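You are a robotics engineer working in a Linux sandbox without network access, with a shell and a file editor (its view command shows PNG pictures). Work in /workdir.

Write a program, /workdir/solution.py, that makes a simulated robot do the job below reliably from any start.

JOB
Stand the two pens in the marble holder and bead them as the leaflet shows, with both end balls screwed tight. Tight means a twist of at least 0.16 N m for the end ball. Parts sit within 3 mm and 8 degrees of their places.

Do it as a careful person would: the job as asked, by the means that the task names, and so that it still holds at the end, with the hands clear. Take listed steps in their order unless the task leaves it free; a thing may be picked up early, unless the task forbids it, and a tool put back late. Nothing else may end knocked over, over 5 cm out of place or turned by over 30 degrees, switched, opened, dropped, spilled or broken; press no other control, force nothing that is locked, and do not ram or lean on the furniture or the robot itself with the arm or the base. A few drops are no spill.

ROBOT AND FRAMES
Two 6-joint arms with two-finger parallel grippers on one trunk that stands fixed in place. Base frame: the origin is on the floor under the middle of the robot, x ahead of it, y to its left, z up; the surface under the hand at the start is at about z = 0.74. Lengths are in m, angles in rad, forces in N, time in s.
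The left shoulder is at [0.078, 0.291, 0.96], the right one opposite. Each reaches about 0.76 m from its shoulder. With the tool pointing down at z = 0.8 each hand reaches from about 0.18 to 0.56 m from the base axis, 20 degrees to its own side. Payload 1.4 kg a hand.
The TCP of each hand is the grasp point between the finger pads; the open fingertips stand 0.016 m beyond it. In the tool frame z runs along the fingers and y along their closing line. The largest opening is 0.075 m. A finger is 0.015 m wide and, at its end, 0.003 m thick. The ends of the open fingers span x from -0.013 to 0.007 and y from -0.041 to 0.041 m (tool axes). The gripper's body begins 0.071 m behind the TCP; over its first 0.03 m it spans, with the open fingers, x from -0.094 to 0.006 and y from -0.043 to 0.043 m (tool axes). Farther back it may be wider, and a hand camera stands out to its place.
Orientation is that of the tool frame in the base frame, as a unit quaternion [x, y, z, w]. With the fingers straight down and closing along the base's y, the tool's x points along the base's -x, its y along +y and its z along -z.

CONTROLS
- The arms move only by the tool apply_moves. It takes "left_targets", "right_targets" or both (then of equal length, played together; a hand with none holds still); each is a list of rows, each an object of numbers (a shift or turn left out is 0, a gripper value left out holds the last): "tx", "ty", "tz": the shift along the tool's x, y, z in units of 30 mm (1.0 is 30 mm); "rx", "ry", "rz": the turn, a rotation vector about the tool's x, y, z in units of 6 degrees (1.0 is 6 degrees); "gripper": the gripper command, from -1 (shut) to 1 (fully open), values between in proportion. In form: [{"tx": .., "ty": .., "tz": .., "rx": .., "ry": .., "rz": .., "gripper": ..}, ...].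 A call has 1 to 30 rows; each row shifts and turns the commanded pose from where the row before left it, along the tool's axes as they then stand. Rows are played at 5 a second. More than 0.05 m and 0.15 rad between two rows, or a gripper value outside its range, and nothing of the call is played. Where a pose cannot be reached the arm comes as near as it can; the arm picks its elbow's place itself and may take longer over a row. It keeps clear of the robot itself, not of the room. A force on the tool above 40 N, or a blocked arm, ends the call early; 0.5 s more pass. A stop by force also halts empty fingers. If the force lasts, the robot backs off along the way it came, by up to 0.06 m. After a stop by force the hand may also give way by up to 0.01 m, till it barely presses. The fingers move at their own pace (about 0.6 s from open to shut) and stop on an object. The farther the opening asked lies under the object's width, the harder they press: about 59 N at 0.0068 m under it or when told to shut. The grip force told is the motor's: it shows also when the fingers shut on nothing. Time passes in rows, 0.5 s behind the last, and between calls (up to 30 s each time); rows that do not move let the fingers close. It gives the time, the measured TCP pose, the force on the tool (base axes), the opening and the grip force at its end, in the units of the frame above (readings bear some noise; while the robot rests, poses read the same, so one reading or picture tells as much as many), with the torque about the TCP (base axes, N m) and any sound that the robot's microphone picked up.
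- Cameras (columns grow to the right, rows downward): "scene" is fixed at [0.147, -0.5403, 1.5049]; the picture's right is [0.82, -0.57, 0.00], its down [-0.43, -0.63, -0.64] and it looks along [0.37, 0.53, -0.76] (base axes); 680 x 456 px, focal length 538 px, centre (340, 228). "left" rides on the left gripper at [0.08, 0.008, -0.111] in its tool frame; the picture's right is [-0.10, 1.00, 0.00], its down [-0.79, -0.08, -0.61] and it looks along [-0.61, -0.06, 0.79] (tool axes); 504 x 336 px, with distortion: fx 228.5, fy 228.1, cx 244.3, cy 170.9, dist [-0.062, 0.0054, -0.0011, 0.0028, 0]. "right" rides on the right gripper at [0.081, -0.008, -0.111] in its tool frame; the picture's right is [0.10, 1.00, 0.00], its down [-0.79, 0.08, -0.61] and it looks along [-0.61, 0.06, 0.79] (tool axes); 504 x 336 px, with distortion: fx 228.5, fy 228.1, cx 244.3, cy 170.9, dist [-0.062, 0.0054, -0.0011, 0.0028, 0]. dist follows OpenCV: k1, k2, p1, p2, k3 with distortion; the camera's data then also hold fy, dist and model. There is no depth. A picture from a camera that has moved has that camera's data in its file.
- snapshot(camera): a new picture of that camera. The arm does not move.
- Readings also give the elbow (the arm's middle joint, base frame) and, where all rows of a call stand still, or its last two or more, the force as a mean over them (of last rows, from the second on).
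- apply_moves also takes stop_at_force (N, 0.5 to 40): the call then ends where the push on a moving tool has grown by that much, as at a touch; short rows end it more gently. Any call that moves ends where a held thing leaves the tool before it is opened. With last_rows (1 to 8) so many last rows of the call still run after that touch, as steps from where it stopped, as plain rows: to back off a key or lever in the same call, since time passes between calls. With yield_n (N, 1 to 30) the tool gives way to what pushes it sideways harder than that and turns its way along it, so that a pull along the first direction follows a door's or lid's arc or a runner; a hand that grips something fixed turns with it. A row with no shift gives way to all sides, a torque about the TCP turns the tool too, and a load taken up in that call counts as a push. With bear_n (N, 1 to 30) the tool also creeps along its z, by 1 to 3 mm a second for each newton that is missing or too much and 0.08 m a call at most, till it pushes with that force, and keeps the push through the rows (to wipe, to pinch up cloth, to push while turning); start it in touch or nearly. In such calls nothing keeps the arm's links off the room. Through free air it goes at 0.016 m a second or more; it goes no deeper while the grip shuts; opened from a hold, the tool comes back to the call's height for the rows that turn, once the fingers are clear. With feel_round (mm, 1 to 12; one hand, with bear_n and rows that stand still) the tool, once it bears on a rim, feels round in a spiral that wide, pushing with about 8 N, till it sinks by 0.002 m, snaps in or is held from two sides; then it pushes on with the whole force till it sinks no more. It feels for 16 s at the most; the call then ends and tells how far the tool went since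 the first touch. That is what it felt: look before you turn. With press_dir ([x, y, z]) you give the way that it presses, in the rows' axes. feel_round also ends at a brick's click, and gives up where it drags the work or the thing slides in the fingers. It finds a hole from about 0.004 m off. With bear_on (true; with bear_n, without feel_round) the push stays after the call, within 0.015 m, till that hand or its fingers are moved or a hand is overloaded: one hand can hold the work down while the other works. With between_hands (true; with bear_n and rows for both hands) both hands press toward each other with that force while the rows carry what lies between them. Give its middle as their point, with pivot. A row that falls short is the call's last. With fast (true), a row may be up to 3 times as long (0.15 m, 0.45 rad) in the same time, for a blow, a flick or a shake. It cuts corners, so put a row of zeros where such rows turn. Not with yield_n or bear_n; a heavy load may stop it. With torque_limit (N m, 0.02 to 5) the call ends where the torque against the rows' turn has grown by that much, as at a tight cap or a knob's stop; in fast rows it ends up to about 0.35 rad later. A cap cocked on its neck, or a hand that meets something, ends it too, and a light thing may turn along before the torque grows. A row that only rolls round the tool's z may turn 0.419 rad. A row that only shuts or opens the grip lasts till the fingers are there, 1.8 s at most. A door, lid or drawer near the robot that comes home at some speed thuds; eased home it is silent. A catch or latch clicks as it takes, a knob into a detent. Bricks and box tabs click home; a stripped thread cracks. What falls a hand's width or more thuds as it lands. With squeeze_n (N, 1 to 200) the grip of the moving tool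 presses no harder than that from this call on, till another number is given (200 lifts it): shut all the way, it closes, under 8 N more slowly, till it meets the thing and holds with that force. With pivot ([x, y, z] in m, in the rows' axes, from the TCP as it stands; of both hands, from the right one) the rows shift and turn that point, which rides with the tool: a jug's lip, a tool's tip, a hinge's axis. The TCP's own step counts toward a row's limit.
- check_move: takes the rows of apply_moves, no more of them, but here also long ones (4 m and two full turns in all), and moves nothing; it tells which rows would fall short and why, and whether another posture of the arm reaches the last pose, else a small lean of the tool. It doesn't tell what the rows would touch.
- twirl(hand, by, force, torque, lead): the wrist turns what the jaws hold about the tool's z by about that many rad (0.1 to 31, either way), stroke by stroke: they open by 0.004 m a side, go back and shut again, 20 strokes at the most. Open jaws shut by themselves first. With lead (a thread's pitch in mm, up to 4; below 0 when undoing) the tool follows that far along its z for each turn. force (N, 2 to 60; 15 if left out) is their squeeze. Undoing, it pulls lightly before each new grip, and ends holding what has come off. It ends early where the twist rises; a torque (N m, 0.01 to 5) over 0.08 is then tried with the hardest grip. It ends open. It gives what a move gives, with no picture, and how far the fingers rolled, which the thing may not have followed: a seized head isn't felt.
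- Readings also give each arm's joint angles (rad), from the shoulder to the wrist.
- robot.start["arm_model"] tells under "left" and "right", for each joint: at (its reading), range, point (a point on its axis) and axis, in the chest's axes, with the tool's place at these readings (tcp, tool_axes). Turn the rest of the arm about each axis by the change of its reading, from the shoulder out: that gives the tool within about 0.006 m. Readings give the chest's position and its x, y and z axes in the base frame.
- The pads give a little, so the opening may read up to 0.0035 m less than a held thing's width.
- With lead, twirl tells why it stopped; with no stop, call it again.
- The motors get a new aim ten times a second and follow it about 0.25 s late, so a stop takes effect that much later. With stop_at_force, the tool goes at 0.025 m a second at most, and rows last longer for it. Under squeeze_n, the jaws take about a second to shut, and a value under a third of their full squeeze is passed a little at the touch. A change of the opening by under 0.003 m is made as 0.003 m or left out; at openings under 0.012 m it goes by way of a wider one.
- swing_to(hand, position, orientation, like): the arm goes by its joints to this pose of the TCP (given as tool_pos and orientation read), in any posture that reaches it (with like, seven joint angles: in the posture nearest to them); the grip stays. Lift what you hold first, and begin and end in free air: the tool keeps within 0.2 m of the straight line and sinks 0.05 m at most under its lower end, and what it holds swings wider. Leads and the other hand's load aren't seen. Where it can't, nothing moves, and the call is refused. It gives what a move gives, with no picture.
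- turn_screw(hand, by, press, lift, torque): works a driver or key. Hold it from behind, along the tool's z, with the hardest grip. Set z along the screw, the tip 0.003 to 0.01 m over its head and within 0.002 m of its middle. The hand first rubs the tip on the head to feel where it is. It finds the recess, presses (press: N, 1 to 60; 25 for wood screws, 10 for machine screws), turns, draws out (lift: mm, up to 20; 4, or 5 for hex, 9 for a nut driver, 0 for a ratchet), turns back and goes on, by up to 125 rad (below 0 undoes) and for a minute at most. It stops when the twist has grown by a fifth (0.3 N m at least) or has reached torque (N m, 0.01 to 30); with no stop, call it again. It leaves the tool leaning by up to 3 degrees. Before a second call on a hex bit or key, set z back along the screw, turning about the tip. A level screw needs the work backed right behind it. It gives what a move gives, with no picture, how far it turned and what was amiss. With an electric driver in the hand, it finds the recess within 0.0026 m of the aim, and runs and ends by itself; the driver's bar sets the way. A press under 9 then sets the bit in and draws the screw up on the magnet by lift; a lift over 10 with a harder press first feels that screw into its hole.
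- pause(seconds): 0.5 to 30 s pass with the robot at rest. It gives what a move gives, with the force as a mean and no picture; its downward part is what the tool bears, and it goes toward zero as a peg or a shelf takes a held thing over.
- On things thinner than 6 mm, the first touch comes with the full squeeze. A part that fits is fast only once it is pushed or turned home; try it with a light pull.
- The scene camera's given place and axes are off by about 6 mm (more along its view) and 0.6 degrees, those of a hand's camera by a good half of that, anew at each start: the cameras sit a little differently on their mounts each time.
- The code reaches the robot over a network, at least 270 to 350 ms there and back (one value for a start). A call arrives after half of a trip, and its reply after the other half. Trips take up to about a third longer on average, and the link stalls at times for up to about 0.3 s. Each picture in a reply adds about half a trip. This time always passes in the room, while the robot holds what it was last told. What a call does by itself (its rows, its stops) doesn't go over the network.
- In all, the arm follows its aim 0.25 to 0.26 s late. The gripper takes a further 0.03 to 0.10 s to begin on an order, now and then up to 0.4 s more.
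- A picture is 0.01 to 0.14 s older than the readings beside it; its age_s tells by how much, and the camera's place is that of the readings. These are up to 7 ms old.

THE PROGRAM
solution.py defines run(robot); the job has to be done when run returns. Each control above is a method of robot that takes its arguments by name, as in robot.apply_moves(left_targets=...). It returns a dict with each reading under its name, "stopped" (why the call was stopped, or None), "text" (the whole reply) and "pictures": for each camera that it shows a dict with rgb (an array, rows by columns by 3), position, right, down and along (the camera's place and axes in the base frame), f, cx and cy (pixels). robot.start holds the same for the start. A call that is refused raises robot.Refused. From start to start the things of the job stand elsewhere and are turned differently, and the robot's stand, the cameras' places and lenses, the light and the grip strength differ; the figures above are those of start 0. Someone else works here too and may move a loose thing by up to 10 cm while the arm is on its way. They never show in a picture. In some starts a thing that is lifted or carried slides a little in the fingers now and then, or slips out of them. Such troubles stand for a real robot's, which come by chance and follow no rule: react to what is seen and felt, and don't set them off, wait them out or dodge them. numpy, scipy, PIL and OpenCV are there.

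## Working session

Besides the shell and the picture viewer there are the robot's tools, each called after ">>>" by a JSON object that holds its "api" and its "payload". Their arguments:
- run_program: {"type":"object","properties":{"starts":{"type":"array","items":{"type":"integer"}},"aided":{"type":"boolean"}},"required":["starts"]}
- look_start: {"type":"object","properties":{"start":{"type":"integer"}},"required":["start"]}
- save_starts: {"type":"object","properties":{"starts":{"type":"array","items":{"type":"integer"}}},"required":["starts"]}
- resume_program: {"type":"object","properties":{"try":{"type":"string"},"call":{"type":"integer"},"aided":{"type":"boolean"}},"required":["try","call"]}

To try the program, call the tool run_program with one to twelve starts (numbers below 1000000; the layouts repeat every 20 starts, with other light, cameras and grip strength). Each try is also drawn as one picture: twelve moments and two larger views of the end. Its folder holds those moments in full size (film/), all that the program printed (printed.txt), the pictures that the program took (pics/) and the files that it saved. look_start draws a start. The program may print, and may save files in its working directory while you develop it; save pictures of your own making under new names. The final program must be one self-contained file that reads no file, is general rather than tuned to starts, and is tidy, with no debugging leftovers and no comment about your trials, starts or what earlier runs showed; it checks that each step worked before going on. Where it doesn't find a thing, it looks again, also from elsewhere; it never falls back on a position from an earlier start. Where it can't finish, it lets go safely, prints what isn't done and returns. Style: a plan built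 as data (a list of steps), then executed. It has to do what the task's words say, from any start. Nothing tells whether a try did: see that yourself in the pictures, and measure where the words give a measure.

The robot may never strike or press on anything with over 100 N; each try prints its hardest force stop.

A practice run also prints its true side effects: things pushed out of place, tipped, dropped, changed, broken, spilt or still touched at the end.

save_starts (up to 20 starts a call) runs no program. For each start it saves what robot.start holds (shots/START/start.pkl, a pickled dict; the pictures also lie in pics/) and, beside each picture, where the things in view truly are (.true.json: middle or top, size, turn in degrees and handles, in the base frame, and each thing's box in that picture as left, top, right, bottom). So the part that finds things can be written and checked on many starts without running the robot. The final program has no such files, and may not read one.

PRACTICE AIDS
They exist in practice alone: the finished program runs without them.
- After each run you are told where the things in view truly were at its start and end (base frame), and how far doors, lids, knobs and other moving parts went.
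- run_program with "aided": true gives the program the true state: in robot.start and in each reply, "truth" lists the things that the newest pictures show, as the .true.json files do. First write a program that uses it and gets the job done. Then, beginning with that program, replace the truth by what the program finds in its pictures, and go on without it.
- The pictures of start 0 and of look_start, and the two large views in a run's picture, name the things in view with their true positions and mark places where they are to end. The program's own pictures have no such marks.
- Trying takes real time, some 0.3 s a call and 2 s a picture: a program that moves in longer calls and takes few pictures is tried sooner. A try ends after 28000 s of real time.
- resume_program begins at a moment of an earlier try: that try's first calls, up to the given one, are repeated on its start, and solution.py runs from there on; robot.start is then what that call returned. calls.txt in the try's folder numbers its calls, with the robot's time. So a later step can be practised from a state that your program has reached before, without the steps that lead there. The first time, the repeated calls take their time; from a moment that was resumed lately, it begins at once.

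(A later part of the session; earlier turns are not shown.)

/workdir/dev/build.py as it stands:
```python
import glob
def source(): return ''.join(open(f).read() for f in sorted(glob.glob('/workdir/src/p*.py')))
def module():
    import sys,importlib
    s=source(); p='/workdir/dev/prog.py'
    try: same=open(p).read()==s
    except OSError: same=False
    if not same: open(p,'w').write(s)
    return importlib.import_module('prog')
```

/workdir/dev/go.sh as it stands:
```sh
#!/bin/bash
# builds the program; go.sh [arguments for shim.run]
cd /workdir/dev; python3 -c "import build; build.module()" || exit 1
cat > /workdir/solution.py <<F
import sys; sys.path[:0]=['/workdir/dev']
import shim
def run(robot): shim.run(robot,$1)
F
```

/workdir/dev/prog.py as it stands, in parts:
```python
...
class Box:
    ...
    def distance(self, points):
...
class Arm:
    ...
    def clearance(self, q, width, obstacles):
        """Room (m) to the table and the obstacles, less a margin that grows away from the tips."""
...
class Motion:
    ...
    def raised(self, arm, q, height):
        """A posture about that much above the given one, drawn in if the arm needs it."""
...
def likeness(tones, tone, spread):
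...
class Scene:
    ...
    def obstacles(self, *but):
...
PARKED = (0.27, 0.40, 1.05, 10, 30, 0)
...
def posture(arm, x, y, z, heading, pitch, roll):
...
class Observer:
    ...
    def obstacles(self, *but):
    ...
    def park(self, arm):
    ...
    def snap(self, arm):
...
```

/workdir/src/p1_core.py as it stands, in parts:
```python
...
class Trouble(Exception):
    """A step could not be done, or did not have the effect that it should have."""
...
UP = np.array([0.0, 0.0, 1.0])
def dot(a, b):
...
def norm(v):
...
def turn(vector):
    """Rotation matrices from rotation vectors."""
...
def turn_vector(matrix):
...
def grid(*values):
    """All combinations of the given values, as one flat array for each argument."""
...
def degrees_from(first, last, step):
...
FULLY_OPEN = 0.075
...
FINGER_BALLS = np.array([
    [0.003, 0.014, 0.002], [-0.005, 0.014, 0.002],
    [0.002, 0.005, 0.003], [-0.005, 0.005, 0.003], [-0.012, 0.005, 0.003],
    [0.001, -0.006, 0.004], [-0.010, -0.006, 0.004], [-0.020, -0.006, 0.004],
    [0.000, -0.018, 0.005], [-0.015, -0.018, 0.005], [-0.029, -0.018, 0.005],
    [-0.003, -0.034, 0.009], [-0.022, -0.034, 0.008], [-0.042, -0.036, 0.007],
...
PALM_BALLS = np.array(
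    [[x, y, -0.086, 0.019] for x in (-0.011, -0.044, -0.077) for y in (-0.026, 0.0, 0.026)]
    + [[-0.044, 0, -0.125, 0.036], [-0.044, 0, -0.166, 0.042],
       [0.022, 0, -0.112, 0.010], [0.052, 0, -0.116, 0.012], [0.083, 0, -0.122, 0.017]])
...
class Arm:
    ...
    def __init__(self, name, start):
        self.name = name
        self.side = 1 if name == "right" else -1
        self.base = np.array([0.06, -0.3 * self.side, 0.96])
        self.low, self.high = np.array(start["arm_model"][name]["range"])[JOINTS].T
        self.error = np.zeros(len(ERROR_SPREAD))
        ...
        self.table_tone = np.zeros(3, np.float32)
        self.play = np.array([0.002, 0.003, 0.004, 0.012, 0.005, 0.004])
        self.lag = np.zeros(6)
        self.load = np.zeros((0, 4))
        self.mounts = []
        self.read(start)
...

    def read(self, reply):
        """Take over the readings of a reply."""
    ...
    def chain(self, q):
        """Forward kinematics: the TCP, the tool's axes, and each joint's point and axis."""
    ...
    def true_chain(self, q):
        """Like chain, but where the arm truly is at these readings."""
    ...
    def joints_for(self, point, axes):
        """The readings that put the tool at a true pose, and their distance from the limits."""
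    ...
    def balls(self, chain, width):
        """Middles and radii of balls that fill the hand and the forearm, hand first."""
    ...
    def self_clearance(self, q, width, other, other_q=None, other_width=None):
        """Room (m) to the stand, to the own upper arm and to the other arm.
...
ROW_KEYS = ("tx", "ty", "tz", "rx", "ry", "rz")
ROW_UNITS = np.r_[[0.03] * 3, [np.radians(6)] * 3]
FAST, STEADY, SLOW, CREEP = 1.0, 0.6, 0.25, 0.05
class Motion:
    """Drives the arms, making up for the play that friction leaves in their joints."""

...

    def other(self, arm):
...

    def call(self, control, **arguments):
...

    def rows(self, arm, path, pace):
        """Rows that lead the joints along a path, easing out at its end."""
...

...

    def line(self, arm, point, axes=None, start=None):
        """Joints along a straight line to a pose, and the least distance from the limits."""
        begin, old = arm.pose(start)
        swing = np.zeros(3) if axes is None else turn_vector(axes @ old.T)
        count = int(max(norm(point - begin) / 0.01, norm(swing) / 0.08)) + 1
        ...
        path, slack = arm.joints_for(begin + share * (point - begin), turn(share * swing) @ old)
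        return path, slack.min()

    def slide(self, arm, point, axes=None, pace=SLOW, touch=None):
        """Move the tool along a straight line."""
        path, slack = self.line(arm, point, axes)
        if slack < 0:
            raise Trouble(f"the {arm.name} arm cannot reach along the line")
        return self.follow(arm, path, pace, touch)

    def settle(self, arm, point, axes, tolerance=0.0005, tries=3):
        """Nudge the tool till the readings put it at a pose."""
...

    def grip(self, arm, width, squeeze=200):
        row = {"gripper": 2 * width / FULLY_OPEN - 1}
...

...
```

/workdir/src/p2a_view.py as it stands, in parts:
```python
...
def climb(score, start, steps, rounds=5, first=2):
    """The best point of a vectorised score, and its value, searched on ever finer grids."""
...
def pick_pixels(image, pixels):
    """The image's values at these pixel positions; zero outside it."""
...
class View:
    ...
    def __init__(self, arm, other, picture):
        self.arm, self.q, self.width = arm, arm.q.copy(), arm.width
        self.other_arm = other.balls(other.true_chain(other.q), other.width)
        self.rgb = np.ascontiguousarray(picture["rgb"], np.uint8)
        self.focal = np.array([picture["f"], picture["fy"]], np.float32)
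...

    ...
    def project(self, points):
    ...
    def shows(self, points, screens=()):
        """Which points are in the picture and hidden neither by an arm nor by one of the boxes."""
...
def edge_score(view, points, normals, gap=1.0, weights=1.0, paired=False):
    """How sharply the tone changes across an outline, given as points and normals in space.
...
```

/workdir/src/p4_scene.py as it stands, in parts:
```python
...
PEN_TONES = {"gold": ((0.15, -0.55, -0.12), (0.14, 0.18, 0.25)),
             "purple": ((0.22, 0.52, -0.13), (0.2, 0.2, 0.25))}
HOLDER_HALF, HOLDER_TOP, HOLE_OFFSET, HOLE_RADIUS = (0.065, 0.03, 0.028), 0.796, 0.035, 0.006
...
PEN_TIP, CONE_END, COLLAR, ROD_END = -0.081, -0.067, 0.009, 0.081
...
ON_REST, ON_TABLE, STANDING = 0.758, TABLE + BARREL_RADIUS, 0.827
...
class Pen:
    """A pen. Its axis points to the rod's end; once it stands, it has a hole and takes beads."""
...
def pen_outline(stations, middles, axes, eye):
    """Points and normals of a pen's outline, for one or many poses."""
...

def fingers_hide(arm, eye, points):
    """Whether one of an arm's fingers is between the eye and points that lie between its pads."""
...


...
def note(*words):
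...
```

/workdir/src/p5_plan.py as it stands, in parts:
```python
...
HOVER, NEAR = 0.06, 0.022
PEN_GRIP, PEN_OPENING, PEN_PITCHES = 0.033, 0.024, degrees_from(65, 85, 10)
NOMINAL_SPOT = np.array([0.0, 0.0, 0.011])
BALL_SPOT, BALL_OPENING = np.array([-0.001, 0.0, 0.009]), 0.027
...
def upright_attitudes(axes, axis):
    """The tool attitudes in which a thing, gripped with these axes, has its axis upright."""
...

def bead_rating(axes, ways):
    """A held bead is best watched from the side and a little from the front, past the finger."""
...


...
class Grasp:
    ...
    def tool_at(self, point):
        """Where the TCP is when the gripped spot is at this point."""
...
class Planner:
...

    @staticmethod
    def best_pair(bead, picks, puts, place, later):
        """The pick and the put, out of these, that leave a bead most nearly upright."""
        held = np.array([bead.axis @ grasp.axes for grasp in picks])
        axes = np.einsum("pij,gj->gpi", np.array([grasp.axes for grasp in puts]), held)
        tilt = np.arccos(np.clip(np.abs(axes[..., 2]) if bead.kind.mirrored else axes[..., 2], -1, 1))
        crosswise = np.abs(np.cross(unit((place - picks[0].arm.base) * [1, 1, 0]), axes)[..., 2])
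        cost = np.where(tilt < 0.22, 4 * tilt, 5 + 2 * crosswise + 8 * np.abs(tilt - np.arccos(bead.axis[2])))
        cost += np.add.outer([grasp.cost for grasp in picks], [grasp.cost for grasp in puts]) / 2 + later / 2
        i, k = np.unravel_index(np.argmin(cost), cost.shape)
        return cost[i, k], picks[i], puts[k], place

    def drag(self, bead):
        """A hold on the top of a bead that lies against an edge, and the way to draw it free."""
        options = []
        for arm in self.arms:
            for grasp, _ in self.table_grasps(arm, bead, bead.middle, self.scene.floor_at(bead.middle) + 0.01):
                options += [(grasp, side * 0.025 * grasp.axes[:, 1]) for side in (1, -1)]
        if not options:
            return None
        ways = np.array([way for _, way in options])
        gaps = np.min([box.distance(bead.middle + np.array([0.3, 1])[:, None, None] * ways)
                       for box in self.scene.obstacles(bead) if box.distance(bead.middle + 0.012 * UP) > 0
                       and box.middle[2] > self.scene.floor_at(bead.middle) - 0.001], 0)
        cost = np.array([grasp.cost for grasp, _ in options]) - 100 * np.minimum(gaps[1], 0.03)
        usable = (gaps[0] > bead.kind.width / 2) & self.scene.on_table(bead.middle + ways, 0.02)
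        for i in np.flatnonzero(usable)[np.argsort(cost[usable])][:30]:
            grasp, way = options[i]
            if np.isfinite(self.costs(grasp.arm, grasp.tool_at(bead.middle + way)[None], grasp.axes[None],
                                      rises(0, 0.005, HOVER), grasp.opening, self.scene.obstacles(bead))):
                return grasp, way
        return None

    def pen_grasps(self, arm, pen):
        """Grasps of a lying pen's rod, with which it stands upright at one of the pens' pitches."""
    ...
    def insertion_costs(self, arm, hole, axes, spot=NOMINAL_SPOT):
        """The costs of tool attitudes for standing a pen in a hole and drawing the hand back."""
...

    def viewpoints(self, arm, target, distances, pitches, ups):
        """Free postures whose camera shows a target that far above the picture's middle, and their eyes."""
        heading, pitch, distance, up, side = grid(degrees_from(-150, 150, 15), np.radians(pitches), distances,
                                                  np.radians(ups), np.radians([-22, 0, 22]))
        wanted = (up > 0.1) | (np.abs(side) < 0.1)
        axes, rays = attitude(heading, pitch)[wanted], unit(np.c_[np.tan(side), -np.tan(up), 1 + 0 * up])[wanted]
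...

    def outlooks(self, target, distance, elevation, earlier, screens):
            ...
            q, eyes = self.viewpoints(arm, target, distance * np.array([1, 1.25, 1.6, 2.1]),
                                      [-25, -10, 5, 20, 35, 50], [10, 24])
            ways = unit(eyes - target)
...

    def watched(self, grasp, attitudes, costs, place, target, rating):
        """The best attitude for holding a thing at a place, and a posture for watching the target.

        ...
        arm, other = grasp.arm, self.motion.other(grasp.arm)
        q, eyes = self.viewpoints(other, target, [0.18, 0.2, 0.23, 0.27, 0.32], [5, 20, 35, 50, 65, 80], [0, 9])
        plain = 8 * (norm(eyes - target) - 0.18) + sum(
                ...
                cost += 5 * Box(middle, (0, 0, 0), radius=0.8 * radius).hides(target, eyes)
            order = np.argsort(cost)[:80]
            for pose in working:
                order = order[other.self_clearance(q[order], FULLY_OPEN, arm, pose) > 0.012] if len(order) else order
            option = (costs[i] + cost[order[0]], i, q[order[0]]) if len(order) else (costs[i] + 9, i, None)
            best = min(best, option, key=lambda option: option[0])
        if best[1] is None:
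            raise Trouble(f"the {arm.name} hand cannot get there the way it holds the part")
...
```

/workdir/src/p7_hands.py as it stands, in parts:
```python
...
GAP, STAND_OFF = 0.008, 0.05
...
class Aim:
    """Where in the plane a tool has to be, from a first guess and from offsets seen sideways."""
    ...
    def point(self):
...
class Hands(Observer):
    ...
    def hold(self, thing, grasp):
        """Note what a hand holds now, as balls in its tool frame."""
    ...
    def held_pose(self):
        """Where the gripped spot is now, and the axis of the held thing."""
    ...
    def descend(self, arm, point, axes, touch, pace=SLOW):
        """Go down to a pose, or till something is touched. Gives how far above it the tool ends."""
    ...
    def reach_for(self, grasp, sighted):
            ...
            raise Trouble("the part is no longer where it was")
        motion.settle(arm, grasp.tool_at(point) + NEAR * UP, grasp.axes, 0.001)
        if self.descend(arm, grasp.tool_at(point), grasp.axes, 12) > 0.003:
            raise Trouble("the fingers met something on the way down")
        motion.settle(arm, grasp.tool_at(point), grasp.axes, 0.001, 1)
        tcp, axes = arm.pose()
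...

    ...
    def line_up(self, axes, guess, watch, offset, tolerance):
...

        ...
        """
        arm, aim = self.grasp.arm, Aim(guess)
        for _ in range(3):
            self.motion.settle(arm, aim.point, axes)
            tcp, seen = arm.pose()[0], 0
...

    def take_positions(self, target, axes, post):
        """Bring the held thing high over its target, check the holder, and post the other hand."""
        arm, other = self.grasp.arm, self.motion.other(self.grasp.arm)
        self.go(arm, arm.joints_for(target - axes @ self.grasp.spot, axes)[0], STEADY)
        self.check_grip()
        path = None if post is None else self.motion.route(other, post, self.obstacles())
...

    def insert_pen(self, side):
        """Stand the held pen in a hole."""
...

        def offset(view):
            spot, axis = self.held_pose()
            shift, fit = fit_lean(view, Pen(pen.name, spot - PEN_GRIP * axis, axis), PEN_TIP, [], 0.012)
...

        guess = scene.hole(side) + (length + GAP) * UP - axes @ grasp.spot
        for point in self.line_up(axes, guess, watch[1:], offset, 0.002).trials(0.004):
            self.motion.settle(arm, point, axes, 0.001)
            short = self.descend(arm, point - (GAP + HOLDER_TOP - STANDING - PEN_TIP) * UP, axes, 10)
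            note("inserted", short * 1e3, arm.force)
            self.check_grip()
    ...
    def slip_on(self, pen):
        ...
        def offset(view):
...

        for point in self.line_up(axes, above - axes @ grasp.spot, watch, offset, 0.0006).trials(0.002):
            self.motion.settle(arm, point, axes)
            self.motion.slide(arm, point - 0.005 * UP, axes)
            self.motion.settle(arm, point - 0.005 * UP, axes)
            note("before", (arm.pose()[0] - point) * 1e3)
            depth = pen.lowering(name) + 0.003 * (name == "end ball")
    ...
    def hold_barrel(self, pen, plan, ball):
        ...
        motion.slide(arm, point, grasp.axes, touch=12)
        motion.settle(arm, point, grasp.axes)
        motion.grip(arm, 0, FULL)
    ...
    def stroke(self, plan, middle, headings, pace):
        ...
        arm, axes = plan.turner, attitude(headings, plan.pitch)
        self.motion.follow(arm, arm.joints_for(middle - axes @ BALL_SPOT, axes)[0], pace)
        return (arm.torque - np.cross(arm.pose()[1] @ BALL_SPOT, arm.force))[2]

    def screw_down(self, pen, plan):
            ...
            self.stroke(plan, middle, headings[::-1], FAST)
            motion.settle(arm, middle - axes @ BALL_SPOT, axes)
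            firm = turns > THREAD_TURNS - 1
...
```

```bash
cd /workdir; paste runs/035_start12/out.txt runs/035_start3/out.txt
```

```text
none 	none 
 [[0.8 0.2 0.5 0.6 0.5 0.4 0.2]	 [[1.4 1.2 0.2 0.7 0.7 0.1 1. ]
 [0.1 1.2 0.2 0.3 0.3 0.5 0.5]	 [0.4 0.5 0.4 1.  0.1 0.3 0.5]
 [0.1 0.7 0.7 0.4 0.1 0.6 0.7]	 [0.5 0.6 1.1 1.  0.2 0.8 0.3]
 [0.9 0.4 0.4 0.5 0.4 1.7 1.3]	 [0.6 0.6 0.6 0.6 0.1 1.8 0.2]
 [0.1 0.5 0.4 0.3 0.6 0.7 1. ]] 	 [0.5 0.4 0.4 0.3 0.5 0.8 1.6]] 
drift [[ 0.   0.1 -1.2 -0.1 -0.2  0.1  0.2]	drift [[-1.3  0.  -0.6 -0.3 -0.  -0.  -0.9]
 [ 0.4 -0.2  0.9  0.8  0.6 -0.2  0.2]	 [-0.3 -0.6 -0.   0.6  0.2  1.1 -0.4]
 [ 0.1  1.   1.1  0.3  0.5  1.3  0.7]]	 [ 1.2  0.8  0.4  0.5  1.3  1.7 -0.2]]
some 	some 
 [[0.8 0.8 1.2 0.5 0.1 0.9 0.8]	 [[0.6 0.9 0.1 1.  0.3 1.6 0.4]
 [0.5 0.4 0.3 1.8 0.2 0.6 0.7]	 [0.5 0.9 0.6 0.9 0.3 0.6 0.5]
 [0.3 0.3 1.3 1.6 0.5 0.8 0.3]	 [0.5 0.6 0.4 0.4 1.3 0.6 1.1]
 [0.6 0.4 2.2 0.6 1.6 0.9 0.6]	 [0.4 0.3 0.6 0.6 1.1 1.  0.5]
 [0.2 0.5 0.7 0.2 1.5 1.8 0.7]] 	 [0.8 1.7 0.5 0.4 0.1 1.1 0.2]] 
drift [[-0.1 -0.3  0.7 -0.8  0.2 -0.2 -0.6]	drift [[ 0.2 -1.6 -0.2 -1.7 -0.7  0.4 -1. ]
 [-0.6  0.1 -0.5 -0.1  1.1 -0.7 -0.4]	 [-0.3  0.4  0.2  0.2  0.1 -0.1 -0.2]
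 [-0.4 -1.3  0.5 -0.1 -1.1 -0.4  0.3]]	 [-0.4 -1.9 -0.9 -1.7 -0.7 -0.2  0.3]]
cart 	cart 
 [[1.  0.3 0.9 0.4 0.2 0.7 0.8]	 [[0.6 0.6 0.8 1.7 0.3 0.8 1.9]
 [0.2 0.5 0.5 0.4 0.2 0.5 0.3]	 [0.1 1.  0.1 0.9 0.7 0.9 0.2]
 [0.2 0.5 0.8 0.1 0.2 0.5 0.3]	 [0.1 0.4 0.5 0.5 0.5 1.5 0.3]
 [0.4 0.3 0.1 0.4 0.2 0.7 0.4]	 [0.8 0.5 0.6 1.1 0.5 1.2 0.3]
 [0.4 0.4 0.  0.4 0.9 0.6 0.7]] 	 [0.4 0.5 0.7 1.3 0.5 0.5 0.4]] 
drift [[-0.9 -0.7 -0.4  0.1 -1.  -0.8  0. ]	drift [[-0.1 -0.4 -0.4 -0.1 -1.1 -0.3 -1.1]
 [ 0.3  0.8  0.5  0.7  0.9 -0.5  1. ]	 [-0.7  0.3  0.7  0.9  0.3  0.1  0.4]
 [-0.8  2.2  1.3  1.7 -0.3  0.3  1.1]]	 [-1.2  0.6 -0.9 -1.1  0.6  0.8 -0.5]]
cart.7 	cart.7 
 [[1.  0.1 1.3 0.4 0.6 0.5 0.4]	 [[0.5 2.  0.9 1.6 0.3 0.6 1.1]
 [1.  0.6 1.  0.9 0.1 0.4 0.6]	 [0.9 0.5 0.2 1.4 0.4 0.3 0.8]
 [0.6 0.3 0.9 0.6 0.4 0.7 0.6]	 [0.2 0.3 0.2 1.2 0.5 0.2 0.3]
 [0.7 0.6 0.6 0.5 0.4 0.3 0.3]	 [0.2 0.3 0.8 1.  0.2 0.2 0.3]
 [0.6 0.6 0.6 0.3 0.6 0.2 0.6]] 	 [0.3 0.6 0.8 0.3 0.2 0.4 0.5]] 
drift [[-0.7 -0.5 -0.6 -0.7  0.1  0.  -0.5]	drift [[-0.9  0.2 -0.4 -0.6  0.4  0.3  0.5]
 [-0.3 -0.3  0.8 -0.1 -0.   0.1  0.3]	 [-0.2 -0.  -0.4 -0.   0.8  0.5  0.3]
 [ 0.3  0.9  0.8 -0.1  1.1 -0.3  1.1]]	 [ 0.4  0.6  0.5  0.9  0.5  0.2  1.3]]
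```

```bash
cd /workdir; python3 - <<'E'
p='src/p1_core.py'; s=open(p).read()
s=s.replace('''        self.play = np.array([0.002, 0.003, 0.004, 0.012, 0.005, 0.004])
        self.lag = np.zeros(6)
''','')
s=s.replace('''"""Drives the arms, making up for the play that friction leaves in their joints."""''','''"""Drives the arms along paths that are given in joint readings."""''')
old=s[s.index("    def rows(self"):s.index("    def line(self")]
new='''    @staticmethod
    def rows(arm, path, pace):
        """Rows that shift the arm's aim as the path runs, easing out at its end."""
        fine = np.vstack([np.linspace(a, b, int(np.abs(b - a).max() / 0.02) + 2)[:-1]
                          for a, b in zip(path, path[1:])] + [path[-1]])
        tcp, axes = arm.chain(fine)[:2]
        swing = norm(turn_vector(np.swapaxes(axes[:-1], 1, 2) @ axes[1:]))
        cost = np.max([norm(np.diff(tcp, axis=0)) / 0.036, swing / 0.115,
                       np.abs(np.diff(fine, axis=0)).max(1) / 0.15], 0) / pace
        spent = np.r_[0, np.cumsum(cost + 1e-9)]
        brake = 0.25 * (spent[-1] > 1)
        marks = np.r_[np.linspace(0, spent[-1] - brake, int(spent[-1] - brake) + 2), [spent[-1]] * bool(brake)]
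        aims = np.stack([np.interp(marks, spent, joint) for joint in fine.T], -1) + arm.aim - path[0]
        tcp, axes = arm.chain(aims)[:2]
        back = np.swapaxes(axes[:-1], 1, 2)
        steps = np.c_[dot(back, np.diff(tcp, axis=0)[:, None]), turn_vector(back @ axes[1:])] / ROW_UNITS
        arm.aim = aims[-1]
        return [dict(zip(ROW_KEYS, step)) for step in steps.tolist()]

    def follow(self, arm, path, pace=STEADY, touch=None, start=None):
        """Move along a path of joints. With touch (N), stop at that force and tell if it did."""
        rows = self.rows(arm, np.vstack([arm.q if start is None else start, path]), pace)
        options = {"stop_at_force": touch} if touch else {}
        for first in range(0, len(rows), 30):
            reply = self.call("apply_moves", **{f"{arm.name}_targets": rows[first:first + 30]}, **options)
            short = "out of reach" in reply["text"]
            if reply["stopped"] or short:
                arm.aim = arm.q.copy()
                if touch and not short:
                    return True
                raise Trouble(f"the {arm.name} arm stopped: {reply['stopped'] or 'out of reach'}")
        return False

'''
s=s.replace(old,new)
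old=s[s.index("    def settle(self"):s.index("    def grip(self")]
new='''    def settle(self, arm, point, tolerance=0.0005):
        """Nudge the tool till the readings put it at a point. Its height matters less."""
        for _ in range(6):
            tcp = arm.pose()[0]
            if norm((point - tcp) * [1, 1, 0.5]) < tolerance:
                break
            self.slide(arm, tcp + (0.7 if norm(point - tcp) < 0.003 else 1) * (point - tcp))

'''
s=s.replace(old,new)
s=s.replace('''    def line(self, arm, point, axes=None, start=None):
        """Joints along a straight line to a pose, and the least distance from the limits."""
        begin, old = arm.pose(start)
''','''    def slide(self, arm, point, axes=None, pace=SLOW, touch=None):
        """Move the tool along a straight line."""
        begin, old = arm.pose()
''')
s=s.replace('''        return path, slack.min()

    def slide(self, arm, point, axes=None, pace=SLOW, touch=None):
        """Move the tool along a straight line."""
        path, slack = self.line(arm, point, axes)
        if slack < 0:
''','''        if slack.min() < 0:
''')
open(p,'w').write(s)

p='src/p2a_view.py'; s=open(p).read()
s=s.replace('''        self.other_arm = other.balls(other.true_chain(other.q), other.width)
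''','''        middles, radii = other.balls(other.true_chain(other.q), other.width)
        load = np.arange(len(other.load)) + 2 * len(FINGER_BALLS) + len(PALM_BALLS)
        self.other_arm = np.delete(middles, load, 0), np.delete(radii, load)
''')
open(p,'w').write(s)

p='src/p5_plan.py'; s=open(p).read()
s=s.replace('''    def viewpoints(self, arm, target, distances, pitches, ups):''','''    def viewpoints(self, arm, target, distances, pitches, ups, sides):''')
s=s.replace("np.radians(ups), np.radians([-22, 0, 22]))","np.radians(ups), np.radians(sides))")
s=s.replace("(up > 0.1) | (np.abs(side) < 0.1)","(up > 0.1) | (np.abs(side) < 0.2)")
s=s.replace("[-25, -10, 5, 20, 35, 50], [10, 24])","[-25, -10, 5, 20, 35, 50], [10, 24], [-22, 0, 22])")
s=s.replace('''[0.18, 0.2, 0.23, 0.27, 0.32], [5, 20, 35, 50, 65, 80], [0, 9])''','''[0.18, 0.2, 0.23, 0.27, 0.32], range(0, 81, 10),
                                  [3, 12], [-5, 5])''')
s=s.replace('''            order = np.argsort(cost)[:80]
            for pose in working:
                order = order[other.self_clearance(q[order], FULLY_OPEN, arm, pose) > 0.012] if len(order) else order
            option = (costs[i] + cost[order[0]], i, q[order[0]]) if len(order) else (costs[i] + 9, i, None)
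            best = min(best, option, key=lambda option: option[0])
''','''            best = min(best, (costs[i] + 9, i, None), key=lambda option: option[0])
            order = np.argsort(cost)[:np.count_nonzero(costs[i] + cost < best[0])]
            for part in np.array_split(order, len(order) // 60 + 1) if len(order) else ():
                free = part[np.min([other.self_clearance(q[part], FULLY_OPEN, arm, pose) for pose in working], 0) > 0.01]
                if len(free):
                    best = (costs[i] + cost[free[0]], i, q[free[0]])
                    break
''')
open(p,'w').write(s)

p='src/p4_scene.py'; s=open(p).read()
s=s.replace('''def fingers_hide(''','''def fit_held_pen(view, name, spot, axis, hinge):
    """The axis of a pen that may have turned between the pads about the gripped spot, and the fit."""
    stations, side = Pen(name, spot, axis).stations(), np.cross(hinge, axis)
    barrel = np.linspace(CONE_END, COLLAR - 0.008, 20)[:, None]

    def score(changes):
        axes = turn(changes[:, :1] * hinge) @ axis
        middles = spot + changes[:, 1:] * side - PEN_GRIP * axes
        points, normals = pen_outline(stations, middles, axes, view.eye)
        tones = pick_pixels(view.sharp, view.project(middles[:, None] + barrel * axes[:, None]))
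        return (edge_score(view, points, normals, 1.5, view.shows(points), True)
                + 0.3 * likeness(tones[..., :2], *np.array(PEN_TONES[name])[:, :2]).mean(-1))

    options = np.stack(grid(degrees_from(-60, 60, 0.6), np.arange(-0.004, 0.0045, 0.001)), -1)
    start = options[np.argmax(np.concatenate([score(part) for part in np.array_split(options, 8)]))]
    change, fit = climb(score, start, [0.005, 0.0005], 1)
    return turn(change[0] * hinge) @ axis, fit


def fingers_hide(''')
open(p,'w').write(s)

p='src/p7_hands.py'; s=open(p).read()
import re
s=s.replace("motion.settle(arm, grasp.tool_at(point) + NEAR * UP, grasp.axes, 0.001)","motion.settle(arm, grasp.tool_at(point) + NEAR * UP, 0.001)")
s=s.replace("motion.settle(arm, grasp.tool_at(point), grasp.axes, 0.001, 1)","motion.settle(arm, grasp.tool_at(point), 0.0008)")
s=s.replace("self.motion.settle(arm, aim.point, axes)","self.motion.settle(arm, aim.point, 0.001)")
s=s.replace("self.motion.settle(arm, point, axes, 0.001)","self.motion.settle(arm, point, 0.001)")
s=s.replace('''            self.motion.settle(arm, point, axes)
            self.motion.slide(arm, point - 0.005 * UP, axes)
            self.motion.settle(arm, point - 0.005 * UP, axes)
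''','''            self.motion.settle(arm, point - 0.005 * UP, 0.0004)
''')
s=s.replace("motion.settle(arm, point, grasp.axes)","motion.settle(arm, point)")
s=s.replace("motion.settle(arm, middle - axes @ BALL_SPOT, axes)","motion.settle(arm, middle - axes @ BALL_SPOT, 0.0008)")
s=s.replace('''        arm, aim = self.grasp.arm, Aim(guess)
''','''        arm, aim = self.grasp.arm, Aim(guess)
        self.motion.slide(arm, guess, axes)
''')
s=s.replace('''        self.motion.follow(arm, arm.joints_for(middle - axes @ BALL_SPOT, axes)[0], pace)
''','''        path = arm.joints_for(middle - axes @ BALL_SPOT, axes)[0]
        self.motion.follow(arm, path[1:], pace, start=path[0])
''')
s=s.replace('''        arm, other = self.grasp.arm, self.motion.other(self.grasp.arm)
        self.go(''','''        arm, other = self.grasp.arm, self.motion.other(self.grasp.arm)
        self.park(other)
        self.go(''')
old=s[s.index("    def insert_pen("):s.index("        def offset(view):\n            spot, axis")]
new='''    def bring_pen_over(self, side):
        """Hold the pen upright over a hole, whichever way it has turned in the fingers."""
        arm, hole = self.grasp.arm, self.scene.hole(side)
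        for _ in range(3):
            attitudes = upright_attitudes(self.grasp.axes, self.held.axis)
            load, arm.load = arm.load, arm.load[:0]
            costs = self.planner.insertion_costs(arm, side, attitudes, self.grasp.spot)
            arm.load = load
            axes, post = self.planner.watched(self.grasp, attitudes, costs, hole + (PEN_HANG + GAP) * UP,
                                              hole + 0.03 * UP, pen_rating)
            watch = self.take_positions(hole + (PEN_HANG + 0.03) * UP, axes, post)
            axis, fit = fit_held_pen(self.snap(watch[-1]), self.held.name, *self.held_pose(), arm.pose()[1][:, 1])
            note("held pen", axis, fit)
            if fit < 0.2:
                raise Trouble(f"the {self.held.name} pen cannot be made out in the hand")
            self.hold(replace(self.held, axis=axis), replace(self.grasp, axes=arm.pose()[1]))
            if axis[2] > np.cos(0.05):
                return axes, watch
        raise Trouble(f"the {self.held.name} pen keeps turning in the fingers")

    def insert_pen(self, side):
        """Stand the held pen in a hole."""
        axes, watch = self.bring_pen_over(side)
        scene, pen, grasp, arm, length = self.scene, self.held, self.grasp, self.grasp.arm, PEN_HANG

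'''
s=s.replace(old,new)
s=s.replace('''        guess = scene.hole(side) + (length + GAP) * UP - axes @ grasp.spot
''','''        guess = scene.hole(side) + GAP * UP + length * pen.axis - axes @ grasp.spot
''')
s=s.replace('''            short = self.descend(arm, point - (GAP + HOLDER_TOP - STANDING - PEN_TIP) * UP, axes, 10)
''','''            short = self.descend(arm, point - (GAP + HOLDER_TOP - STANDING - PEN_TIP) * pen.axis, axes, 10)
''')
open(p,'w').write(s)
p='src/p5_plan.py'; s=open(p).read()
s=s.replace('''def bead_rating(''','''def pen_rating(axes, ways):
    """A held pen is best watched along the closing line of the fingers, and a little from above."""
    return 3 * dot(ways, np.cross(axes[:, 1], UP))**2 + 3 * (ways[:, 2] - 0.45)**2


def bead_rating(''')
s=s.replace("NOMINAL_SPOT =","PEN_HANG = PEN_GRIP - PEN_TIP\nNOMINAL_SPOT =",1)
open(p,'w').write(s)
E
dev/go.sh "last=4"
```

```text
(no output)
```

>>> {"api": "run_program", "payload": {"starts": [15,9,12], "aided": true}}

```text
start 15: the program ran to its end; ended at 153 s after 73 calls; force stops 0; side effects: none; picture: runs/036_start15/film.png
truly, at the start (base frame, m): marble pen holder middle [0.409, 0.103, 0.768], turned 165.0 degrees; beadable pen middle [0.243, 0.059, 0.758], turned -179.0 degrees; round bead middle [0.329, -0.202, 0.748], turned -45.0 degrees; disc bead middle [0.365, 0.272, 0.759], turned -99.0 degrees; melon bead middle [0.203, -0.068, 0.748], turned -79.0 degrees; disc bead middle [0.291, -0.079, 0.759], turned -88.0 degrees; round bead middle [0.202, 0.044, 0.748], turned 85.0 degrees; beadable pen middle [0.297, 0.059, 0.758], turned 1.0 degrees; round bead middle [0.22, 0.3, 0.748], turned 94.0 degrees; hexagon bead middle [0.393, -0.219,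 0.748], turned -14.0 degrees; barrel bead middle [0.404, 0.259, 0.758], turned 148.0 degrees; hexagon bead middle [0.338, 0.024, 0.748], turned 165.0 degrees; end ball middle [0.243, 0.169, 0.749], turned -10.0 degrees; end ball middle [0.435, -0.042, 0.749], turned 151.0 degrees; spare bead middle [0.297, 0.226, 0.763], turned -99.0 degrees; pen rest middle [0.27, 0.088, 0.747], turned -90.0 degrees
truly, at the end (base frame, m): marble pen holder middle [0.409, 0.103, 0.768], turned 165.0 degrees; beadable pen middle [0.374, 0.112, 0.827], turned 6.0 degrees; round bead middle [0.329, -0.202, 0.748], turned -45.0 degrees; disc bead middle [0.365, 0.272, 0.759], turned -99.0 degrees; melon bead middle [0.203, -0.068, 0.748], turned -79.0 degrees; disc bead middle [0.291, -0.079, 0.759], turned -88.0 degrees; round bead middle [0.202, 0.044, 0.748], turned 85.0 degrees; beadable pen middle [0.297, 0.059, 0.758], turned 0.0 degrees; round bead middle [0.22, 0.3, 0.748], turned 94.0 degrees; hexagon bead middle [0.393, -0.219, 0.748], turned -14.0 degrees; barrel bead middle [0.404, 0.259, 0.758], turned 148.0 degrees; hexagon bead middle [0.338, 0.024, 0.748], turned 165.0 degrees; end ball middle [0.243, 0.169, 0.749], turned -10.0 degrees; end ball middle [0.435, -0.042, 0.749], turned 151.0 degrees; pen rest middle [0.27, 0.088, 0.747], turned -90.0 degrees; spare bead middle [0.297, 0.226, 0.763], turned -99.0 degrees
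Trouble: the left arm has no clear way
Not done: stand the purple pen in the holder; thread a pink round on the gold pen; thread a white disc on the gold pen
Traceback (most recent call last):
  File "/workdir/dev/shim.py", line 27, in run
    try: prog.run(r)
         ~~~~~~~~^^^
  File "/workdir/dev/prog.py", line 2380, in run
    job.park(arm)
    ~~~~~~~~^^^^^
  File "/workdir/dev/prog.py", line 1743, in park
    self.go(arm, q)
    ~~~~~~~^^^^^^^^
  File "/workdir/dev/prog.py", line 1738, in go
    self.motion.travel(arm, q, self.obstacles(), pace)
    ~~~~~~~~~~~~~~~~~~^^^^^^^^^^^^^^^^^^^^^^^^^^^^^^^^
  File "/workdir/dev/prog.py", line 467, in travel
    raise Trouble(f"the {arm.name} arm has no clear way")
prog.Trouble: the left arm has no clear way

start 9: the program ran to its end; ended at 154 s after 72 calls; force stops 0; side effects: none; picture: runs/036_start9/film.png
truly, at the start (base frame, m): marble pen holder middle [0.381, 0.04, 0.768], turned -77.0 degrees; beadable pen middle [0.238, -0.005, 0.758], turned -175.0 degrees; round bead middle [0.331, -0.297, 0.748], turned -131.0 degrees; disc bead middle [0.325, 0.218, 0.759], turned -90.0 degrees; melon bead middle [0.194, -0.133, 0.748], turned -151.0 degrees; disc bead middle [0.264, -0.163, 0.759], turned -90.0 degrees; round bead middle [0.36, 0.27, 0.748], turned -108.0 degrees; beadable pen middle [0.291, -0.001, 0.758], turned 5.0 degrees; round bead middle [0.438, 0.184, 0.758], turned -54.0 degrees; hexagon bead middle [0.195, -0.047, 0.748], turned -151.0 degrees; barrel bead middle [0.221, 0.138, 0.748], turned -94.0 degrees; hexagon bead middle [0.402, -0.096, 0.748], turned 161.0 degrees; end ball middle [0.424, 0.259, 0.749], turned -52.0 degrees; end ball middle [0.462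, 0.058, 0.749], turned 151.0 degrees; pen rest middle [0.262, 0.026, 0.747], turned -86.0 degrees; spare bead middle [0.265, 0.162, 0.763], turned -90.0 degrees
truly, at the end (base frame, m): marble pen holder middle [0.381, 0.04, 0.768], turned -77.0 degrees; beadable pen middle [0.373, 0.075, 0.827], turned 0.0 degrees; round bead middle [0.331, -0.297, 0.748], turned -131.0 degrees; disc bead middle [0.325, 0.218, 0.759], turned -90.0 degrees; disc bead middle [0.264, -0.163, 0.759], turned -90.0 degrees; round bead middle [0.36, 0.27, 0.748], turned -108.0 degrees; beadable pen middle [0.291, -0.001, 0.758], turned 4.0 degrees; round bead middle [0.438, 0.184, 0.758], turned -54.0 degrees; hexagon bead middle [0.195, -0.047, 0.748], turned -151.0 degrees; barrel bead middle [0.221, 0.138, 0.748], turned -94.0 degrees; hexagon bead middle [0.402, -0.096, 0.748], turned 161.0 degrees; end ball middle [0.424, 0.259, 0.749], turned -52.0 degrees; end ball middle [0.462, 0.058, 0.749], turned 151.0 degrees; pen rest middle [0.262, 0.026, 0.747], turned -86.0 degrees; spare bead middle [0.265, 0.162, 0.763], turned -90.0 degrees; bead board middle [0.355, 0.19, 0.751], turned -90.0 degrees
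Trouble: the left arm has no clear way
Not done: stand the purple pen in the holder; thread a pink round on the gold pen; thread a white disc on the gold pen
Traceback (most recent call last):
  File "/workdir/dev/shim.py", line 27, in run
    try: prog.run(r)
         ~~~~~~~~^^^
  File "/workdir/dev/prog.py", line 2380, in run
    job.park(arm)
    ~~~~~~~~^^^^^
  File "/workdir/dev/prog.py", line 1743, in park
    self.go(arm, q)
    ~~~~~~~^^^^^^^^
  File "/workdir/dev/prog.py", line 1738, in go
    self.motion.travel(arm, q, self.obstacles(), pace)
    ~~~~~~~~~~~~~~~~~~^^^^^^^^^^^^^^^^^^^^^^^^^^^^^^^^
  File "/workdir/dev/prog.py", line 467, in travel
    raise Trouble(f"the {arm.name} arm has no clear way")
prog.Trouble: the left arm has no clear way

start 12: the program ran to its end; ended at 176 s after 81 calls; force stops 0; side effects: none; picture: runs/036_start12/film.png
truly, at the start (base frame, m): marble pen holder middle [0.436, -0.062, 0.768], turned -48.0 degrees; beadable pen middle [0.238, -0.055, 0.758], turned 179.0 degrees; round bead middle [0.343, -0.015, 0.748], turned -155.0 degrees; disc bead middle [0.305, 0.163, 0.759], turned -93.0 degrees; melon bead middle [0.351, -0.308, 0.748], turned 51.0 degrees; disc bead middle [0.255, -0.191, 0.759], turned -87.0 degrees; round bead middle [0.348, 0.216, 0.748], turned 162.0 degrees; beadable pen middle [0.291, -0.057, 0.758], turned -1.0 degrees; round bead middle [0.351, 0.081, 0.758], turned 9.0 degrees; hexagon bead middle [0.302, -0.305, 0.748], turned 10.0 degrees; barrel bead middle [0.492, 0.082, 0.748], turned -137.0 degrees; hexagon bead middle [0.176, -0.198, 0.748], turned -154.0 degrees; end ball middle [0.303, 0.216, 0.749], turned 34.0 degrees; end ball middle [0.356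, -0.209, 0.759], turned 92.0 degrees; spare bead middle [0.241, 0.11, 0.763], turned -93.0 degrees; bead board middle [0.333, 0.133, 0.751], turned -93.0 degrees
truly, at the end (base frame, m): marble pen holder middle [0.436, -0.062, 0.768], turned -48.0 degrees; beadable pen middle [0.412, -0.035, 0.827], turned -7.0 degrees; round bead middle [0.343, -0.015, 0.748], turned -155.0 degrees; disc bead middle [0.305, 0.163, 0.759], turned -93.0 degrees; melon bead middle [0.351, -0.308, 0.748], turned 51.0 degrees; disc bead middle [0.255, -0.191, 0.759], turned -87.0 degrees; round bead middle [0.348, 0.216, 0.748], turned 162.0 degrees; beadable pen middle [0.294, -0.057, 0.758], turned -2.0 degrees; round bead middle [0.351, 0.081, 0.758], turned 9.0 degrees; hexagon bead middle [0.302, -0.305, 0.748], turned 10.0 degrees; barrel bead middle [0.492, 0.082, 0.748], turned -137.0 degrees; hexagon bead middle [0.176, -0.198, 0.748], turned -154.0 degrees; end ball middle [0.303, 0.216, 0.749], turned 34.0 degrees; end ball middle [0.356, -0.209, 0.759], turned 92.0 degrees; spare bead middle [0.435, -0.183, 0.763], turned -87.0 degrees; pen rest middle [0.268, -0.028, 0.747], turned -92.0 degrees
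Trouble: the left arm has no clear way
Not done: stand the purple pen in the holder; thread a pink round on the gold pen; thread a white disc on the gold pen
Traceback (most recent call last):
  File "/workdir/dev/shim.py", line 27, in run
    try: prog.run(r)
         ~~~~~~~~^^^
  File "/workdir/dev/prog.py", line 2380, in run
    job.park(arm)
    ~~~~~~~~^^^^^
  File "/workdir/dev/prog.py", line 1743, in park
    self.go(arm, q)
    ~~~~~~~^^^^^^^^
  File "/workdir/dev/prog.py", line 1738, in go
    self.motion.travel(arm, q, self.obstacles(), pace)
    ~~~~~~~~~~~~~~~~~~^^^^^^^^^^^^^^^^^^^^^^^^^^^^^^^^
  File "/workdir/dev/prog.py", line 467, in travel
    raise Trouble(f"the {arm.name} arm has no clear way")
prog.Trouble: the left arm has no clear way
```

```bash
cd /workdir; for r in runs/036*; do echo $r; sed -n '/CHECKPOINT 1/,$p' $r/notes.txt | cut -c1-150; done
```

```text
runs/036_start12
44 77 CHECKPOINT 1 cpu 19
44 77 STEP stand gold 1
46 99 track [0.4 -0.9 3.4] 0.525
50 105 gold 0.404 0.536 0 1.52
50 105 gold 0.466 0.536 0 -1.62
63 129 picked gold left [-0.4 -0 5.2] 1.9
63 129 watched 0.442 0.0374 -82.1
66 137 held pen [-0.051 0.382 0.923] 0.481
66 137 watched 0.524 0 7.6
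70 151 held pen [0.361 0.057 0.931] 0.648
70 151 watched 0.362 0.0564 -12.3
74 164 held pen [0.021 -0.005 1] 0.577
77 167 track [-2.2 -0.4 6.9] 0.422
77 167 pen right 3.65 0.61
77 167 line up [1.4 -0.2 0] [1.3 -0.6 -0.2]
79 172 inserted 6.06 [0.4 -1.6 -2.4]
81 175 CHECKPOINT 2 cpu 22
81 175 STEP stand purple -1
81 175 PRINT Trouble: the left arm has no clear way
81 175 PRINT Not done: stand the purple pen in the holder; thread a pink round on the gold pen; thread a white disc on the gold pen
81 175 Traceback (most recent call last):
  File "/workdir/dev/shim.py", line 27, in run
    try: prog.run(r)
         ~~~~~~~~^^^
  File "/workdir/dev/prog.py", line 2380, in run
    job.park(arm)
    ~~~~~~~~^^^^^
  File "/workdir/dev/prog.py", line 1743, in park
    self.go(arm, q)
    ~~~~~~~^^^^^^^^
  File "/workdir/dev/prog.py", line 1738, in go
    self.motion.travel(arm, q, self.obstacles(), pace)
    ~~~~~~~~~~~~~~~~~~^^^^^^^^^^^^^^^^^^^^^^^^^^^^^^^^
  File "/workdir/dev/prog.py", line 467, in travel
    raise Trouble(f"the {arm.name} arm has no clear way")
prog.Trouble: the left arm has no clear way

81 175 END cpu 22
runs/036_start15
44 79 CHECKPOINT 1 cpu 20
44 79 STEP stand gold 1
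46 101 track [-0.72 -0.288 0.96] 0.5
50 107 gold 0.477 0.445 0 1.58
50 107 gold 0.534 0.445 0 -1.58
61 126 picked gold left [-1.5 0 4.4] 2.2
61 126 watched 0.571 0.138 9.64
65 140 held pen [-0.02 -0.008 1] 0.618
67 142 track [3.8 -1.8 3.1] 0.455
67 142 pen right -1.97 0.591
67 142 line up [0.94 0.401 0] [0.846 0.523 0.348]
71 150 inserted -0.596 [-2.3 0.5 3.6]
73 153 CHECKPOINT 2 cpu 21
73 153 STEP stand purple -1
73 153 PRINT Trouble: the left arm has no clear way
73 153 PRINT Not done: stand the purple pen in the holder; thread a pink round on the gold pen; thread a white disc on the gold pen
73 153 Traceback (most recent call last):
  File "/workdir/dev/shim.py", line 27, in run
    try: prog.run(r)
         ~~~~~~~~^^^
  File "/workdir/dev/prog.py", line 2380, in run
    job.park(arm)
    ~~~~~~~~^^^^^
  File "/workdir/dev/prog.py", line 1743, in park
    self.go(arm, q)
    ~~~~~~~^^^^^^^^
  File "/workdir/dev/prog.py", line 1738, in go
    self.motion.travel(arm, q, self.obstacles(), pace)
    ~~~~~~~~~~~~~~~~~~^^^^^^^^^^^^^^^^^^^^^^^^^^^^^^^^
  File "/workdir/dev/prog.py", line 467, in travel
    raise Trouble(f"the {arm.name} arm has no clear way")
prog.Trouble: the left arm has no clear way

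73 153 END cpu 21
runs/036_start9
44 77 CHECKPOINT 1 cpu 20
44 77 STEP stand gold 1
46 99 track [0.6 0.5 2.4] 0.475
51 110 gold 0.369 0.318 0 1.66
51 110 gold 0.458 0.318 0 -1.48
51 110 gold 0.227 0.222 0 1.79
51 110 gold 0.21 0.222 0 -1.42
62 130 picked gold left [-0.5 0 4.1] 2.2
62 130 watched 0.558 0.057 5.3
66 143 held pen [0.023 -0.005 1] 0.543
68 146 track [-0.4 -1.1 -12.6] 0.401
68 146 pen right -1.34 0.575
68 146 line up [-1.5 -0.2 0] [-1.6 -1.1 0]
70 151 inserted 2.06 [-1.3 -0.3 3.4]
72 154 CHECKPOINT 2 cpu 21
72 154 STEP stand purple -1
72 154 PRINT Trouble: the left arm has no clear way
72 154 PRINT Not done: stand the purple pen in the holder; thread a pink round on the gold pen; thread a white disc on the gold pen
72 154 Traceback (most recent call last):
  File "/workdir/dev/shim.py", line 27, in run
    try: prog.run(r)
         ~~~~~~~~^^^
  File "/workdir/dev/prog.py", line 2380, in run
    job.park(arm)
    ~~~~~~~~^^^^^
  File "/workdir/dev/prog.py", line 1743, in park
    self.go(arm, q)
    ~~~~~~~^^^^^^^^
  File "/workdir/dev/prog.py", line 1738, in go
    self.motion.travel(arm, q, self.obstacles(), pace)
    ~~~~~~~~~~~~~~~~~~^^^^^^^^^^^^^^^^^^^^^^^^^^^^^^^^
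  File "/workdir/dev/prog.py", line 467, in travel
    raise Trouble(f"the {arm.name} arm has no clear way")
prog.Trouble: the left arm has no clear way

72 154 END cpu 22
```

```bash
cd /workdir/dev; cat > ck.py <<'E'
from sv import *
import prog
from shim import fmt
prog.note=lambda *w:print('  ',*map(fmt,w))
def checkpoint(run,step):
    run=os.path.basename(glob.glob('/workdir/runs/'+run+'*')[0])
    return pickle.load(open(f'/workdir/runs/{run}/step{step:02d}.pk','rb'))
E
cat > t29.py <<'E'
from ck import *
for run in ('036_start15','036_start9'):
    J,n=checkpoint(run,2); a=J.arms[0]; M=J.motion; ob=J.obstacles()
    print(a.clearance(a.q[None],a.width,ob),a.self_clearance(a.q[None],a.width,J.arms[1]),a.width,a.load.shape)
    mid,rad=a.balls(a.true_chain(a.q),a.width)
    for b in ob:
        d=b.distance(mid)-rad
        if d.min()<.02: print(b.middle,b.half,d.min()*1e3,d.argmin())
    g=posture(a,*PARKED)
    for rise in (.04,.09,.15):
        q=M.raised(a,a.q,rise); path=np.vstack([np.linspace(a.q,q,8),np.linspace(q,g,16)]); print((a.clearance(path,a.width,ob)*1e3).round(),(a.self_clearance(path,a.width,J.arms[1])*1e3).round())
E
python3 t29.py
```

```text
[0.02] [0.02] 0.0242 (0, 4)
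[0.36 0.11 0.87] (0, 0, 0.036000000000000004) 17.383067995860873 1
[17. 17. 17. 17. 17. 17. 17. 17. 17. -4.  8. 24. 30. 30. 30. 30. 30. 30. 30. 30. 30. 30. 30. 30.] [ 20.  20.  21.  21.  22.  23.  23.  22.  22.  15.  17.  24.  41.  64.  90. 112. 104.  97.  91.  85.  80.  76.  72.  68.]
[17. 16. 14. 13. 15. 21. 30. 30. 30. 30. 30. 30. 30. 30. 30. 30. 30. 30. 30. 30. 30. 30. 30. 30.] [ 20.  19.  19.  19.  14.  11.  10.  14.  14.  23.  32.  47.  63.  84. 107. 102.  95.  90.  85.  80.  77.  73.  70.  68.]
[17. 12.  9. 14. 30. 30. 30. 30. 30. 30. 30. 30. 30. 30. 30. 30. 30. 30. 30. 30. 30. 30. 30. 30.] [ 20.  16.  13.   2.  -2.   2.  18.  40.  40.  53.  67.  78.  91. 109. 107. 100.  93.  88.  83.  78.  75.  72.  70.  68.]
[0.02] [0.02] 0.0242 (0, 4)
[0.37 0.08 0.87] (0, 0, 0.036000000000000004) 17.90686341992318 19
[18. 17. 17. 17. 17. 17. 17. 18. 18. -2. 15. 30. 30. 30. 30. 30. 30. 30. 30. 30. 30. 30. 30. 30.] [ 18.  18.  18.  18.  19.  19.  18.  19.  19.  20.  28.  40.  62.  89. 119. 120. 111. 103.  95.  88.  82.  77.  72.  67.]
[18. 16. 14. 13. 15. 21. 30. 30. 30. 30. 30. 30. 30. 30. 30. 30. 30. 30. 30. 30. 30. 30. 30. 30.] [ 18.  19.  20.  17.  13.  13.  15.  18.  18.  31.  45.  63.  84. 110. 119. 110. 102.  95.  89.  84.  79.  74.  70.  67.]
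[18. 12.  9. 14. 30. 30. 30. 30. 30. 30. 30. 30. 30. 30. 30. 30. 30. 30. 30. 30. 30. 30. 30. 30.] [ 18.  19.  11.   4.   4.  12.  31.  50.  50.  65.  79.  96. 118. 126. 116. 108. 100.  93.  87.  81.  77.  73.  70.  67.]
```

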